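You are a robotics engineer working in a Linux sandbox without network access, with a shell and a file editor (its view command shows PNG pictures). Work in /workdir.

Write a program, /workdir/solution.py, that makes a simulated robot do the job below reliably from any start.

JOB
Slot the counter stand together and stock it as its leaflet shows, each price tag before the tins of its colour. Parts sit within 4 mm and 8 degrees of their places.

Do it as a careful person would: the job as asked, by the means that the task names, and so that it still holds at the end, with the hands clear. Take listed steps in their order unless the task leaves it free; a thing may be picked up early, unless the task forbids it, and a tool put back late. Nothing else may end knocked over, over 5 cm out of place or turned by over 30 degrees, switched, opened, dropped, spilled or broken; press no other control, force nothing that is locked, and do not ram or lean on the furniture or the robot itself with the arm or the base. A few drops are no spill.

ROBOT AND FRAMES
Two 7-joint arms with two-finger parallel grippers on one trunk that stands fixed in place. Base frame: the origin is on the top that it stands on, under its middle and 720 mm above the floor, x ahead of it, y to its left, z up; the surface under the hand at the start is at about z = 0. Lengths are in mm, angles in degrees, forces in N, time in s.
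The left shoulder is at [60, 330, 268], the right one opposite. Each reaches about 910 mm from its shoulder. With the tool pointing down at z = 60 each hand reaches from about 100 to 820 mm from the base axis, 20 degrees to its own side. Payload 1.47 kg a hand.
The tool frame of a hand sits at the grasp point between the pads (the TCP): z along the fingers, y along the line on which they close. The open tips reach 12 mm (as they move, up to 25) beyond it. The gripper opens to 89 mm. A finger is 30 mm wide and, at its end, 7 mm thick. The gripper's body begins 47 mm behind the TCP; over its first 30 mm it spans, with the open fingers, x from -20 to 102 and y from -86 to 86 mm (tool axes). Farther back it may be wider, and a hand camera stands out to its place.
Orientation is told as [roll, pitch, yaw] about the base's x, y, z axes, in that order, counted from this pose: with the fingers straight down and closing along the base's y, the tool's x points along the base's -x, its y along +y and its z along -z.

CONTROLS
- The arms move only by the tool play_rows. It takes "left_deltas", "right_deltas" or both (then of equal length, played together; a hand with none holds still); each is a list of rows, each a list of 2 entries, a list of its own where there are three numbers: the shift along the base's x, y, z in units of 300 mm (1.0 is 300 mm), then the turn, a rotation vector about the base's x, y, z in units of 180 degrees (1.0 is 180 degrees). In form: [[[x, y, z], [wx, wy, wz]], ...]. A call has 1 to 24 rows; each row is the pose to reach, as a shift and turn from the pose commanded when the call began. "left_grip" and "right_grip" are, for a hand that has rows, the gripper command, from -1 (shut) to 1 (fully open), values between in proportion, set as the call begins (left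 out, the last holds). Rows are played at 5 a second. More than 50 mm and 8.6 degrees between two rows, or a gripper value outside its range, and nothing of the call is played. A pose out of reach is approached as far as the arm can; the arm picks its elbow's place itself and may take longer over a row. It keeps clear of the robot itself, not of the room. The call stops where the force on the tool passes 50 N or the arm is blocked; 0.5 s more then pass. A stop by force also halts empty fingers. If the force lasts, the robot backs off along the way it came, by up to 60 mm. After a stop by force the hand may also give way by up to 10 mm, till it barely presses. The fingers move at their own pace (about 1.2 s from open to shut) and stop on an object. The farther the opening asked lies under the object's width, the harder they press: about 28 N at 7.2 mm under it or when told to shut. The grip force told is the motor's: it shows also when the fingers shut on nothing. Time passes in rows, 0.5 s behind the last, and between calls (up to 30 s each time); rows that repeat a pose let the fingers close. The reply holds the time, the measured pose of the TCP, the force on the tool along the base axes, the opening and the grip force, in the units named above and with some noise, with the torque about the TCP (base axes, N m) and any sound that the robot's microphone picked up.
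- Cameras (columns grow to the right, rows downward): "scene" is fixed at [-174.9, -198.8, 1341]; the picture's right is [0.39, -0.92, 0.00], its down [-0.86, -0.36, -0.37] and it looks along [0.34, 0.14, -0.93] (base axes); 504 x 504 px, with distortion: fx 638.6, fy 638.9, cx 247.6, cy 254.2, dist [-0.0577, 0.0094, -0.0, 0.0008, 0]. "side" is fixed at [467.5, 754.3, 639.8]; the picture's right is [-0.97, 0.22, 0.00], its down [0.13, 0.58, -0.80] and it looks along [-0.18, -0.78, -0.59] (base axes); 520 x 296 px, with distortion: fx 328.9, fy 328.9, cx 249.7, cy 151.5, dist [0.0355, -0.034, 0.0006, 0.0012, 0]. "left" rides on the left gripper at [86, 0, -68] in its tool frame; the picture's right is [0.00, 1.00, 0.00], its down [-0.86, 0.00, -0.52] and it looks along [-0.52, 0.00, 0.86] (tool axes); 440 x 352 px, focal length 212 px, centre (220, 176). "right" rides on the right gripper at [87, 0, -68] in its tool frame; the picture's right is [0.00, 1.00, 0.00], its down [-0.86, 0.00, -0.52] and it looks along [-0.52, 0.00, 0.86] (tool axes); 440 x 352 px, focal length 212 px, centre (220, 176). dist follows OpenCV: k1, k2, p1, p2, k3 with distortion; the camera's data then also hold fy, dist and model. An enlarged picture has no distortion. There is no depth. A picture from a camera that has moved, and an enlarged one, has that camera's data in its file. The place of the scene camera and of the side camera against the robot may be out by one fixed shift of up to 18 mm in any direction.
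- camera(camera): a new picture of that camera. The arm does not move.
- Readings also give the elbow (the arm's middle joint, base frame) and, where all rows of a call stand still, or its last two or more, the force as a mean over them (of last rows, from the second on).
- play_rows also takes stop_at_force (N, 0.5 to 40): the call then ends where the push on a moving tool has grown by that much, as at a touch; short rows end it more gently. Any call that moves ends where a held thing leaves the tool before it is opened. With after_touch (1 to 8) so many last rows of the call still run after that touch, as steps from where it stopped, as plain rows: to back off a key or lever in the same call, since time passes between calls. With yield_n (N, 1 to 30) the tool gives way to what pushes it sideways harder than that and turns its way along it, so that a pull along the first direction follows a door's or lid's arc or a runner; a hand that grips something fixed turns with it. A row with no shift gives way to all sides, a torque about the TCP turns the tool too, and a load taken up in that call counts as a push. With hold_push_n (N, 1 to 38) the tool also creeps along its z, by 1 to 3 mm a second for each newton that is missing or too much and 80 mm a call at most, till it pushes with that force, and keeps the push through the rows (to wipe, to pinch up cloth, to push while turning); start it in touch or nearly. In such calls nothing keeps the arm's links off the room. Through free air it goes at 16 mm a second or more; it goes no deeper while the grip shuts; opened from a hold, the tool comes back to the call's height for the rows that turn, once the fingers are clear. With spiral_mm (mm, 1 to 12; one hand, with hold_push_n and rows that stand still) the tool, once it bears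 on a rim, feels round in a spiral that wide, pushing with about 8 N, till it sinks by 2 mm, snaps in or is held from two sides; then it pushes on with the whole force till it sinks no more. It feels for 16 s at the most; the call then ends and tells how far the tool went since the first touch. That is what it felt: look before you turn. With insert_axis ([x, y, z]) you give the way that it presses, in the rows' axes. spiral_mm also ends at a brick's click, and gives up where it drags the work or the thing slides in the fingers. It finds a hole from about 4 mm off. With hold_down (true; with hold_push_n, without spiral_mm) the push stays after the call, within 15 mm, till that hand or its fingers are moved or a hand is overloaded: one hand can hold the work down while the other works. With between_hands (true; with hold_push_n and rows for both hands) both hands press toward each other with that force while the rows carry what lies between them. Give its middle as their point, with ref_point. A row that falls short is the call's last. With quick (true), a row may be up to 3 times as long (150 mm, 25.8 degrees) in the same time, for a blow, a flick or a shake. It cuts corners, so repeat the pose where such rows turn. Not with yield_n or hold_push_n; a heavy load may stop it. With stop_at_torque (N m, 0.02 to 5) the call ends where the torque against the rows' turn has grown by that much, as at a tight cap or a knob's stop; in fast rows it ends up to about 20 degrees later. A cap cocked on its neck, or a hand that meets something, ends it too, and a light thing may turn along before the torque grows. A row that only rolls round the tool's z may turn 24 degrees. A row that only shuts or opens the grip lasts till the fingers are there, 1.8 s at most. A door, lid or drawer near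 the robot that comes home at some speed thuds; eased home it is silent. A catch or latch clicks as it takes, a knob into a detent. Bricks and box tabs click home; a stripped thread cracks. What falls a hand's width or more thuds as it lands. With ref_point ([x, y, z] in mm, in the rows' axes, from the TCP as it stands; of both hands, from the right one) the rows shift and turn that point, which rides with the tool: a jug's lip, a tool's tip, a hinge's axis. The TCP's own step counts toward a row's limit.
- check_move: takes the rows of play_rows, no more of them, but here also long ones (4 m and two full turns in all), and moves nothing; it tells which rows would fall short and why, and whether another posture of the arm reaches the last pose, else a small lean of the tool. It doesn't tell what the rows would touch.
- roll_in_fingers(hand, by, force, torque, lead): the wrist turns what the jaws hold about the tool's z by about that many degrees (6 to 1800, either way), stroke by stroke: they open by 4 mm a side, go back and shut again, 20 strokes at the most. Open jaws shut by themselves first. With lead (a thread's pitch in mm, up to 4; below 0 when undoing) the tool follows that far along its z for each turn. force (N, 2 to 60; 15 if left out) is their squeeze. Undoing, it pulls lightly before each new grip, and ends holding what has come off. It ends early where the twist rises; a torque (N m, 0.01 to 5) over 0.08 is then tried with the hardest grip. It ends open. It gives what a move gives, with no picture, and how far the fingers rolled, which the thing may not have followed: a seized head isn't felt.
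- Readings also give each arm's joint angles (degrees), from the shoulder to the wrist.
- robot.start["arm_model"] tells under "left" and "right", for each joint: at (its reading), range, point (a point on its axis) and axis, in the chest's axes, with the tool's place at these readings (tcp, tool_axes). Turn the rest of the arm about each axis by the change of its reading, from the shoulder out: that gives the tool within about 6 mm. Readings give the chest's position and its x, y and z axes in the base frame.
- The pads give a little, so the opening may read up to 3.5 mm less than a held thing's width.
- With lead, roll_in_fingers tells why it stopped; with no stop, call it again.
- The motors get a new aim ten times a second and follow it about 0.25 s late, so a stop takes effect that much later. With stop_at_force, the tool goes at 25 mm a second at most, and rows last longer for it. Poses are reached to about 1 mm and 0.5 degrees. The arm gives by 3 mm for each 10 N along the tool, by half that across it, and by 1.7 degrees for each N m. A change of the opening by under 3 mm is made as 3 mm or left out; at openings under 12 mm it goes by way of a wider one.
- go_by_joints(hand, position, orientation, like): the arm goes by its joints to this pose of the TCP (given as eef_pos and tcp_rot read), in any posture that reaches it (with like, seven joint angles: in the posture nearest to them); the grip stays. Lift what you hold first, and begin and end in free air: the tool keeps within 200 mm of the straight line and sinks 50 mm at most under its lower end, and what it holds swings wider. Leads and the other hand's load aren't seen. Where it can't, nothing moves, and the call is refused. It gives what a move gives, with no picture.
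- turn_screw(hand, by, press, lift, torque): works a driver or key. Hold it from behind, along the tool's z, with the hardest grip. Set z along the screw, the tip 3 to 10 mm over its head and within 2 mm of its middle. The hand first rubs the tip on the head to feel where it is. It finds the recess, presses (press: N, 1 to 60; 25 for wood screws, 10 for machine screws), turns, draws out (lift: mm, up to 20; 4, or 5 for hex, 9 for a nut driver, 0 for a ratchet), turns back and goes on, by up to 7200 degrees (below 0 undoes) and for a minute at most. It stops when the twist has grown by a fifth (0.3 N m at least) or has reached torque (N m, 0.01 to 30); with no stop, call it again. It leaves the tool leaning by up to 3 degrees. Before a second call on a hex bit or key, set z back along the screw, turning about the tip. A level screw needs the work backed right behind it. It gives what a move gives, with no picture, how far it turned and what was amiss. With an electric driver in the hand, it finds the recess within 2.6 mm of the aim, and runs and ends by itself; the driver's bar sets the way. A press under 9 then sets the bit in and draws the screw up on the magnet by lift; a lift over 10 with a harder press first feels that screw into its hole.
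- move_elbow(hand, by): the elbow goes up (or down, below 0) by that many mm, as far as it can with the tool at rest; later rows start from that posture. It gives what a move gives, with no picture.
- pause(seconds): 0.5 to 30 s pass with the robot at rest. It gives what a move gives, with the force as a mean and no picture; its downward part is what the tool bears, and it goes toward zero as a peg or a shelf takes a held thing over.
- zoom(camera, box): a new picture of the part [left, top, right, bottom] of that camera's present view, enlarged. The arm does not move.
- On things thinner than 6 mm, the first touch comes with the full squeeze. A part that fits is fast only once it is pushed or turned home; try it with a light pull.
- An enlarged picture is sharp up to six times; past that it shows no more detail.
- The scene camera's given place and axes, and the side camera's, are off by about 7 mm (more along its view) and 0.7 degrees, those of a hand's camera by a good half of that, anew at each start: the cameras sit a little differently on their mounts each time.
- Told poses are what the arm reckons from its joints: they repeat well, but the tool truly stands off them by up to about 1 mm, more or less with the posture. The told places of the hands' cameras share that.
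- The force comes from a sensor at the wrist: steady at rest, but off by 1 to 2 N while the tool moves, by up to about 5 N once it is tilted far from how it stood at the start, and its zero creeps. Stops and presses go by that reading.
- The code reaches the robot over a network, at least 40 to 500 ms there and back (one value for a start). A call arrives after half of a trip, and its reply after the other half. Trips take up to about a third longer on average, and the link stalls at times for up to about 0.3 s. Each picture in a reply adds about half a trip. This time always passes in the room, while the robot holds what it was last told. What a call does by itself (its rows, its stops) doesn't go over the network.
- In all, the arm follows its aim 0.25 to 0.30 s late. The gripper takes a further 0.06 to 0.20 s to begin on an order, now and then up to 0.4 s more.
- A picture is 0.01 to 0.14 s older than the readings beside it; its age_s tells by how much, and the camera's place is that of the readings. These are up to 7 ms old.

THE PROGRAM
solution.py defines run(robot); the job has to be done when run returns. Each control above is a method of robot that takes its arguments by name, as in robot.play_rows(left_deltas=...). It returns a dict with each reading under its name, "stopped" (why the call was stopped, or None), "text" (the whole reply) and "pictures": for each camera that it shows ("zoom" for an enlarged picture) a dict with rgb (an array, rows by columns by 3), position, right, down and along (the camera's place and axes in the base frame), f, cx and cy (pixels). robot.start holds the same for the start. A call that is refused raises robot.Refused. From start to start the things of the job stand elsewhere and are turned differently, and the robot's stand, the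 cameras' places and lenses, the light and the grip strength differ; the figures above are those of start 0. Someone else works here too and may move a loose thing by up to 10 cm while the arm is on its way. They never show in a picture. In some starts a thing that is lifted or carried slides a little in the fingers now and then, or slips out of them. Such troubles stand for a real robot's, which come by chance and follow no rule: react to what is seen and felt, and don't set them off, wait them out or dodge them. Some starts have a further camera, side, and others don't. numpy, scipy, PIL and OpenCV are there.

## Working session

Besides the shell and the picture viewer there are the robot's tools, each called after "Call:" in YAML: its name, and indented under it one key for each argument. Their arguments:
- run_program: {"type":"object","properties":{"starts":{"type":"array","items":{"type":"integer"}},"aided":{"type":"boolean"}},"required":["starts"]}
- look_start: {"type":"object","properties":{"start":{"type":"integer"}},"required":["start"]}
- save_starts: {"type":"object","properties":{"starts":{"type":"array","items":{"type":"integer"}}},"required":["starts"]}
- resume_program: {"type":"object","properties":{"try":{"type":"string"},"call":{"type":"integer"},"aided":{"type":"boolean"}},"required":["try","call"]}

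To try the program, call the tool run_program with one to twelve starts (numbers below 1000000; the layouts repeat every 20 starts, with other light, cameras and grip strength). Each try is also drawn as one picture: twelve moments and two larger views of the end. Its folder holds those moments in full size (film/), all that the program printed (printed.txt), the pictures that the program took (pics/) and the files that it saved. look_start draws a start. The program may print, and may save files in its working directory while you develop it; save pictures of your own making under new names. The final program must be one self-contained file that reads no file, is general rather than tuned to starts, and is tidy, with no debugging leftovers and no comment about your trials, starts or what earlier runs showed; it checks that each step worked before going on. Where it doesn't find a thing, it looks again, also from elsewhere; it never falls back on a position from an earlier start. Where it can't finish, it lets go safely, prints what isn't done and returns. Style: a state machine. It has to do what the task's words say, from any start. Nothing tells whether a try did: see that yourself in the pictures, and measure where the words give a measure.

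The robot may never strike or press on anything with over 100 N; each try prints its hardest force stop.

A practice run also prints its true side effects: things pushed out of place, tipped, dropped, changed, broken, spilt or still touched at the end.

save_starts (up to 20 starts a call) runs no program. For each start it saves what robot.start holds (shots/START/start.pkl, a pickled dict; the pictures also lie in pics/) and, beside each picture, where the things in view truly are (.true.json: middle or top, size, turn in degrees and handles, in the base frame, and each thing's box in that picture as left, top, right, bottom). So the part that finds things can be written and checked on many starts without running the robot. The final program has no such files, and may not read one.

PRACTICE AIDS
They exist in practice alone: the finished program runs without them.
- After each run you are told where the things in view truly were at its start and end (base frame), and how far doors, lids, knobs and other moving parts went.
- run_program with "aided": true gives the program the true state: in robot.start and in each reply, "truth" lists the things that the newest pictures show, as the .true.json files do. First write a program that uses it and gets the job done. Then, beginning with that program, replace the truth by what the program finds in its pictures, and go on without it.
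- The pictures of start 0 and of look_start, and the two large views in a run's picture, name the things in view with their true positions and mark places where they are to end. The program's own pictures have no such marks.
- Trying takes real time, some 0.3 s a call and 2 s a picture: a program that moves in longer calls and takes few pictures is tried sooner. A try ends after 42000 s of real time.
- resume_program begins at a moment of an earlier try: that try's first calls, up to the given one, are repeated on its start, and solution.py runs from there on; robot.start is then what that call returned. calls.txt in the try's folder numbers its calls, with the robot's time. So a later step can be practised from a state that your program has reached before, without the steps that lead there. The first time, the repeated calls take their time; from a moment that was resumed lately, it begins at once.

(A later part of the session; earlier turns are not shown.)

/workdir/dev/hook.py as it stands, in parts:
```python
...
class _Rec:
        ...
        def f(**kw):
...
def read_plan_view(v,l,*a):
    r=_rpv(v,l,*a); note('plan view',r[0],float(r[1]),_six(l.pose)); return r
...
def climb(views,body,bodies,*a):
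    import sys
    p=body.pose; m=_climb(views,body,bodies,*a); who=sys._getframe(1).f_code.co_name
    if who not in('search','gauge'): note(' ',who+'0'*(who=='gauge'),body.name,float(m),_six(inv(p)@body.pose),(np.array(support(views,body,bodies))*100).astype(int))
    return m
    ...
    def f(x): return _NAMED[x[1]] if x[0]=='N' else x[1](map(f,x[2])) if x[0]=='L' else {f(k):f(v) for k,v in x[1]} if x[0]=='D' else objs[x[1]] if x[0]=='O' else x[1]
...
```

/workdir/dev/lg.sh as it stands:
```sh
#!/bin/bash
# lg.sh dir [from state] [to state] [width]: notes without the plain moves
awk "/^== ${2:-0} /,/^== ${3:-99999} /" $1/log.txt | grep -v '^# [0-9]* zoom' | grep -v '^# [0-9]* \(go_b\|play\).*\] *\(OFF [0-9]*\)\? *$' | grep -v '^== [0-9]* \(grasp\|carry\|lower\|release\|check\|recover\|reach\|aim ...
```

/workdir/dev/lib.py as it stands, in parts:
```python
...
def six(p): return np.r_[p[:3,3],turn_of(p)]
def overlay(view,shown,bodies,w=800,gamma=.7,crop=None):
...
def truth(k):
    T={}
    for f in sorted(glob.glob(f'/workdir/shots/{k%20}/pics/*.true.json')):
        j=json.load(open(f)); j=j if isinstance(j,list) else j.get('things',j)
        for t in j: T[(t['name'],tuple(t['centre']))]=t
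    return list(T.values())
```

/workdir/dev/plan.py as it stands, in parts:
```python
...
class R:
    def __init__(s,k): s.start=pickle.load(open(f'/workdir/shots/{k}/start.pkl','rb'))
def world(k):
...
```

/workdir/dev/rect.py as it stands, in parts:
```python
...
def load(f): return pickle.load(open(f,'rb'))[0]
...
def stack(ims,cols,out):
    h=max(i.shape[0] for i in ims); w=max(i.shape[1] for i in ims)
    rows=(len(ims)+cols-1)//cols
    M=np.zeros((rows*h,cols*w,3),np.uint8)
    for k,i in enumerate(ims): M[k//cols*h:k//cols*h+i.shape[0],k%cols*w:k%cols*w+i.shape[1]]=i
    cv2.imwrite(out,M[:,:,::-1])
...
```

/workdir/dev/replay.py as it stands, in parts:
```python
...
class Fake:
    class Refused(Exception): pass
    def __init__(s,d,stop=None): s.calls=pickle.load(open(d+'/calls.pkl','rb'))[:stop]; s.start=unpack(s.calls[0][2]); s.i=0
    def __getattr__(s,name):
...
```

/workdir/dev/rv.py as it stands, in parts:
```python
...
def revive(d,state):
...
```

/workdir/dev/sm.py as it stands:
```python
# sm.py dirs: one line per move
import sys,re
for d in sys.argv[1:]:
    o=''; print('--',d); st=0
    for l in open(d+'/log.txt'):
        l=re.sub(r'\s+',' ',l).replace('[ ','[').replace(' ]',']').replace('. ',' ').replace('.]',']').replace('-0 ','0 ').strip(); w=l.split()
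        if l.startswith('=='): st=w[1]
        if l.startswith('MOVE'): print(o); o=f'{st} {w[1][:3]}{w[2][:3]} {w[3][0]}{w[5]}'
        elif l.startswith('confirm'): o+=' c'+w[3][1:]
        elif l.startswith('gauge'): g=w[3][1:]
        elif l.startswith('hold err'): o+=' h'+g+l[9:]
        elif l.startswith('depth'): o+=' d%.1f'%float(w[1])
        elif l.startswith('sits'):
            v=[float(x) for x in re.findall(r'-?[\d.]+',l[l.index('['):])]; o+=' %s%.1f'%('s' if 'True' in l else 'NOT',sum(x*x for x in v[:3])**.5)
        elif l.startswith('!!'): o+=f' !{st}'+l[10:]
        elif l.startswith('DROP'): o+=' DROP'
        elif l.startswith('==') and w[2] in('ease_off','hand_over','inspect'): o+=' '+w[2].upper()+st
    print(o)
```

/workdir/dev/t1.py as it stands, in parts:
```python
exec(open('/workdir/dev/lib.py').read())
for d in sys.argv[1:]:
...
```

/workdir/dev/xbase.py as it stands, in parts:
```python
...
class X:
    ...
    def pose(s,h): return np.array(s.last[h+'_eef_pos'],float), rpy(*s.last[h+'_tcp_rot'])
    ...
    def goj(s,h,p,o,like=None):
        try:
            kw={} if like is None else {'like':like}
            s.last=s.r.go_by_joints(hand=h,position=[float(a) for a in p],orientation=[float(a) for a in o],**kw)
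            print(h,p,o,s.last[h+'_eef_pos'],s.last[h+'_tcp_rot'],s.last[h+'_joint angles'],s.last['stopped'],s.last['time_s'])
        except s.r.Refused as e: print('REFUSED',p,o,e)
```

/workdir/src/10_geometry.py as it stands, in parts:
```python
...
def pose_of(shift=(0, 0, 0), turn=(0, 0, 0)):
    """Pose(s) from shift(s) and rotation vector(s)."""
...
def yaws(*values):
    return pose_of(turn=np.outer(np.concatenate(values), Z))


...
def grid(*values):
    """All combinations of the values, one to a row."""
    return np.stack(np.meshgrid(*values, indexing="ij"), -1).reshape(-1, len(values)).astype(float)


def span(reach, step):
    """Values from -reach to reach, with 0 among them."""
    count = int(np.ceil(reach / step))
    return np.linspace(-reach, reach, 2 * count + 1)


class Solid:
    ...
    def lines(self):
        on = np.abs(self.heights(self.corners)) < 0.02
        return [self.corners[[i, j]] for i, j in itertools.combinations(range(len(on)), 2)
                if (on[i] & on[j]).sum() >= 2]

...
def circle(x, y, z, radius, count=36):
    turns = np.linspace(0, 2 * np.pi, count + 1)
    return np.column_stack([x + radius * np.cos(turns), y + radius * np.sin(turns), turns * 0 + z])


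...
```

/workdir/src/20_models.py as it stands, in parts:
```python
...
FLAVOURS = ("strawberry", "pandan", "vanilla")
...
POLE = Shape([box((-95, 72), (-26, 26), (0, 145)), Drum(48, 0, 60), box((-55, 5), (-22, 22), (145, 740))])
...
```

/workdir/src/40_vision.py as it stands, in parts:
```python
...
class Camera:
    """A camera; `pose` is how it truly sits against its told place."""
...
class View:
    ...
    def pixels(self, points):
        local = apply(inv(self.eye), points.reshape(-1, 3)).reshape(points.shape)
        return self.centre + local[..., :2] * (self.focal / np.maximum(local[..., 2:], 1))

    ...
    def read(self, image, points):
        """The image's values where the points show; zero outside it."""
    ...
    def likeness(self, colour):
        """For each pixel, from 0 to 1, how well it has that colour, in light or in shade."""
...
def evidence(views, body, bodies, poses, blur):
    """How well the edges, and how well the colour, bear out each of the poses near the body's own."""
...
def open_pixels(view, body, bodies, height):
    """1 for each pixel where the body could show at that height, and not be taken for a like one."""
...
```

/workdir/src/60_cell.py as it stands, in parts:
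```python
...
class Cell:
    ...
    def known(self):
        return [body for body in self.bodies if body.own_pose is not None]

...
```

Call:
run_program:
  starts: [41,42,45,47,48,50,51,54]

```text
start 41: the simulator could not run this start; take another

start 42: the simulator could not run this start; take another

start 45: the simulator could not run this start; take another

start 47: the program ran to its end; ended at 736 s after 224 calls; force stops 0; side effects: none; picture: runs/031_start47/film.png
truly, at the start (base frame, mm): stand foot middle [350.0, -34.0, 27.0], turned -91.0 degrees; sloping side board middle [315.0, 240.0, 65.0], turned -90.0 degrees; sloping side board middle [359.0, 240.0, 65.0], turned -90.0 degrees; low front board middle [227.0, 240.0, 28.0], turned -90.0 degrees; middle board middle [271.0, 240.0, 32.0], turned -90.0 degrees; header board middle [403.0, 240.0, 86.0], turned -90.0 degrees; strawberry price tag middle [202.0, -382.0, 26.0], turned -94.0 degrees; strawberry wafer tin middle [274.0, -311.0, 52.0], turned -94.0 degrees; strawberry wafer tin middle [343.0, -392.0, 52.0], turned -94.0 degrees; pandan price tag middle [212.0, -230.0, 26.0], turned -94.0 degrees; pandan wafer tin middle [269.0, -386.0, 52.0], turned -94.0 degrees; pandan wafer tin middle [354.0, -240.0, 52.0], turned -94.0 degrees; vanilla price tag middle [227.0, -358.0, 18.0], turned 88.0 degrees; vanilla wafer tin middle [279.0, -235.0, 52.0], turned -94.0 degrees; vanilla wafer tin middle [349.0, -316.0, 52.0], turned -94.0 degrees; left full carton flap middle [234.0, -755.0, 402.0], turned to 243.0 degrees (shut 0.0, open 190.0)
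truly, at the end (base frame, mm): stand foot middle [350.0, -34.0, 27.0], turned -91.0 degrees; sloping side board middle [315.0, 240.0, 65.0], turned -90.0 degrees; sloping side board middle [359.0, 240.0, 65.0], turned -90.0 degrees; low front board middle [227.0, 240.0, 28.0], turned -90.0 degrees; middle board middle [271.0, 240.0, 32.0], turned -90.0 degrees; header board middle [403.0, 240.0, 86.0], turned -90.0 degrees; strawberry price tag middle [202.0, -382.0, 26.0], turned -94.0 degrees; strawberry wafer tin middle [274.0, -311.0, 52.0], turned -94.0 degrees; strawberry wafer tin middle [343.0, -392.0, 52.0], turned -94.0 degrees; pandan price tag middle [212.0, -230.0, 26.0], turned -94.0 degrees; pandan wafer tin middle [269.0, -386.0, 52.0], turned -94.0 degrees; pandan wafer tin middle [354.0, -240.0, 52.0], turned -94.0 degrees; vanilla price tag middle [227.0, -358.0, 18.0], turned 88.0 degrees; vanilla wafer tin middle [279.0, -235.0, 52.0], turned -94.0 degrees; vanilla wafer tin middle [349.0, -316.0, 52.0], turned -94.0 degrees; left full carton flap middle [234.0, -755.0, 402.0], turned to 243.0 degrees (shut 0.0, open 190.0)
truly, parts that move: left full carton flap turns from 0 (shut) to 190 (open) degrees: 243 at the start, 243 to 243 on the way, 243 at the end
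Setback: the leaflet is not to be read.
Setback: the leaflet is not to be read.
Setback: the leaflet is not to be read.
Setback: the leaflet is not to be read.
Setback: the leaflet is not to be read.
Setback: the leaflet is not to be read.
Setback: the leaflet is not to be read.
Setback: the leaflet is not to be read.
Setback: the leaflet is not to be read.
Setback: the leaflet is not to be read.
Setback: the leaflet is not to be read.
Setback: the leaflet is not to be read.
Not done: the whole stand

start 48: the simulator could not run this start; take another

start 50: the simulator could not run this start; take another

start 51: the program ran to its end; ended at 648 s after 260 calls; force stops 0; side effects: none; picture: runs/031_start51/film.png
truly, at the start (base frame, mm): stand foot middle [322.0, 2.0, 27.0], turned 92.0 degrees; sloping side board middle [266.0, 329.0, 65.0], turned -93.0 degrees; sloping side board middle [310.0, 326.0, 65.0], turned -93.0 degrees; low front board middle [179.0, 334.0, 28.0], turned -93.0 degrees; middle board middle [223.0, 331.0, 32.0], turned -93.0 degrees; header board middle [354.0, 324.0, 86.0], turned -93.0 degrees; strawberry price tag middle [165.0, -358.0, 26.0], turned -89.0 degrees; strawberry wafer tin middle [230.0, -281.0, 52.0], turned -89.0 degrees; strawberry wafer tin middle [307.0, -355.0, 52.0], turned -89.0 degrees; pandan price tag middle [146.0, -138.0, 10.0], turned -128.0 degrees; pandan wafer tin middle [232.0, -357.0, 52.0], turned -89.0 degrees; pandan wafer tin middle [303.0, -203.0, 52.0], turned -89.0 degrees; vanilla price tag middle [163.0, -282.0, 26.0], turned -89.0 degrees; vanilla wafer tin middle [228.0, -205.0, 52.0], turned -89.0 degrees; vanilla wafer tin middle [305.0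, -279.0, 52.0], turned -89.0 degrees; strawberry wafer multipack middle [454.0, -404.0, 257.0], turned 86.0 degrees
truly, at the end (base frame, mm): stand foot middle [322.0, 2.0, 27.0], turned 92.0 degrees; sloping side board middle [326.0, -103.0, 69.0], turned -178.0 degrees; sloping side board middle [310.0, 326.0, 65.0], turned -93.0 degrees; low front board middle [179.0, 334.0, 28.0], turned -93.0 degrees; middle board middle [223.0, 331.0, 32.0], turned -93.0 degrees; header board middle [354.0, 324.0, 86.0], turned -93.0 degrees; strawberry price tag middle [165.0, -358.0, 26.0], turned -89.0 degrees; strawberry wafer tin middle [230.0, -281.0, 52.0], turned -89.0 degrees; strawberry wafer tin middle [307.0, -355.0, 52.0], turned -89.0 degrees; pandan price tag middle [146.0, -138.0, 10.0], turned -128.0 degrees; pandan wafer tin middle [232.0, -357.0, 52.0], turned -89.0 degrees; pandan wafer tin middle [303.0, -203.0, 52.0], turned -89.0 degrees; vanilla price tag middle [163.0, -282.0, 26.0], turned -89.0 degrees; vanilla wafer tin middle [228.0, -205.0, 52.0], turned -89.0 degrees; vanilla wafer tin middle [305.0, -279.0, 52.0], turned -89.0 degrees; left full carton flap middle [184.0, -705.0, 402.0], turned to 243.0 degrees (shut 0.0, open 190.0)
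truly, parts that move: left full carton flap turns from 0 (shut) to 190 (open) degrees: 243 at the start, 243 to 243 on the way, 243 at the end; cardboard liner flap turns from 0 (shut) to 93 (open) degrees: 93 at the start, 93 to 93 on the way, 93 at the end
Setback: there is no way to take the side board.
Setback: there is no way to take the side board.
Setback: there is no way to take the side board.
Setback: there is no way to take the side board.
Setback: there is no way to take the side board.
Setback: there is no way to take the side board.
Setback: there is no way to take the side board.
Setback: there is no way to take the side board.
Setback: there is no way to take the side board.
Setback: there is no way to take the side board.
Setback: there is no way to take the side board.
Not done: side board, header board, middle board, front board, strawberry tag, pandan tag, vanilla tag, strawberry tin, pandan tin, vanilla tin, strawberry tin, pandan tin, vanilla tin

start 54: the program ran to its end; ended at 373 s after 177 calls; force stops 0; side effects: none; picture: runs/031_start54/film.png
truly, at the start (base frame, mm): stand foot middle [326.0, 8.0, 27.0], turned -84.0 degrees; sloping side board middle [316.0, 315.0, 65.0], turned -95.0 degrees; sloping side board middle [360.0, 311.0, 65.0], turned -95.0 degrees; low front board middle [228.0, 322.0, 28.0], turned -95.0 degrees; middle board middle [272.0, 318.0, 32.0], turned -95.0 degrees; header board middle [404.0, 307.0, 86.0], turned -95.0 degrees; strawberry price tag middle [205.0, -329.0, 17.0], turned -90.0 degrees; strawberry wafer tin middle [263.0, -278.0, 52.0], turned -128.0 degrees; strawberry wafer tin middle [362.0, -356.0, 52.0], turned -90.0 degrees; pandan price tag middle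 [220.0, -204.0, 26.0], turned -90.0 degrees; pandan wafer tin middle [287.0, -356.0, 52.0], turned -90.0 degrees; pandan wafer tin middle [362.0, -204.0, 52.0], turned -90.0 degrees; vanilla price tag middle [302.0, -192.0, 18.0], turned -89.0 degrees; vanilla wafer tin middle [260.0, -201.0, 52.0], turned 0.0 degrees; vanilla wafer tin middle [362.0, -280.0, 52.0], turned -90.0 degrees; strawberry wafer multipack middle [501.0, -406.0, 257.0], turned 87.0 degrees
truly, at the end (base frame, mm): stand foot middle [326.0, 8.0, 27.0], turned -84.0 degrees; sloping side board middle [316.0, 315.0, 65.0], turned -95.0 degrees; sloping side board middle [360.0, 311.0, 65.0], turned -95.0 degrees; low front board middle [228.0, 322.0, 28.0], turned -95.0 degrees; middle board middle [272.0, 318.0, 32.0], turned -95.0 degrees; header board middle [404.0, 307.0, 86.0], turned -95.0 degrees; strawberry price tag middle [205.0, -329.0, 17.0], turned -90.0 degrees; strawberry wafer tin middle [263.0, -278.0, 52.0], turned -128.0 degrees; strawberry wafer tin middle [362.0, -356.0, 52.0], turned -90.0 degrees; pandan price tag middle [220.0, -204.0, 26.0], turned -90.0 degrees; pandan wafer tin middle [287.0, -356.0, 52.0], turned -90.0 degrees; pandan wafer tin middle [362.0, -204.0, 52.0], turned -90.0 degrees; vanilla price tag middle [302.0, -192.0, 18.0], turned -89.0 degrees; vanilla wafer tin middle [260.0, -201.0, 52.0], turned 0.0 degrees; vanilla wafer tin middle [362.0, -280.0, 52.0], turned -90.0 degrees; left full carton flap middle [234.0, -705.0, 402.0], turned to 243.0 degrees (shut 0.0, open 190.0)
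truly, parts that move: left full carton flap turns from 0 (shut) to 190 (open) degrees: 243 at the start, 243 to 243 on the way, 243 at the end
Setback: go_by_joints was refused: it found no way there; nothing moved.
Setback: the stand's foot is lost from sight.
Setback: the stand's foot is lost from sight.
Setback: the stand's foot is lost from sight.
Setback: the stand's foot is lost from sight.
Setback: the stand's foot is lost from sight.
Setback: the stand's foot is lost from sight.
Setback: the stand's foot is lost from sight.
Setback: the stand's foot is lost from sight.
Setback: the stand's foot is lost from sight.
Setback: the stand's foot is lost from sight.
Setback: the stand's foot is lost from sight.
Not done: the whole stand
```

```bash
cd /workdir; ls runs | tail -8
```

```text
031_start41
031_start42
031_start45
031_start47
031_start48
031_start50
031_start51
031_start54
```

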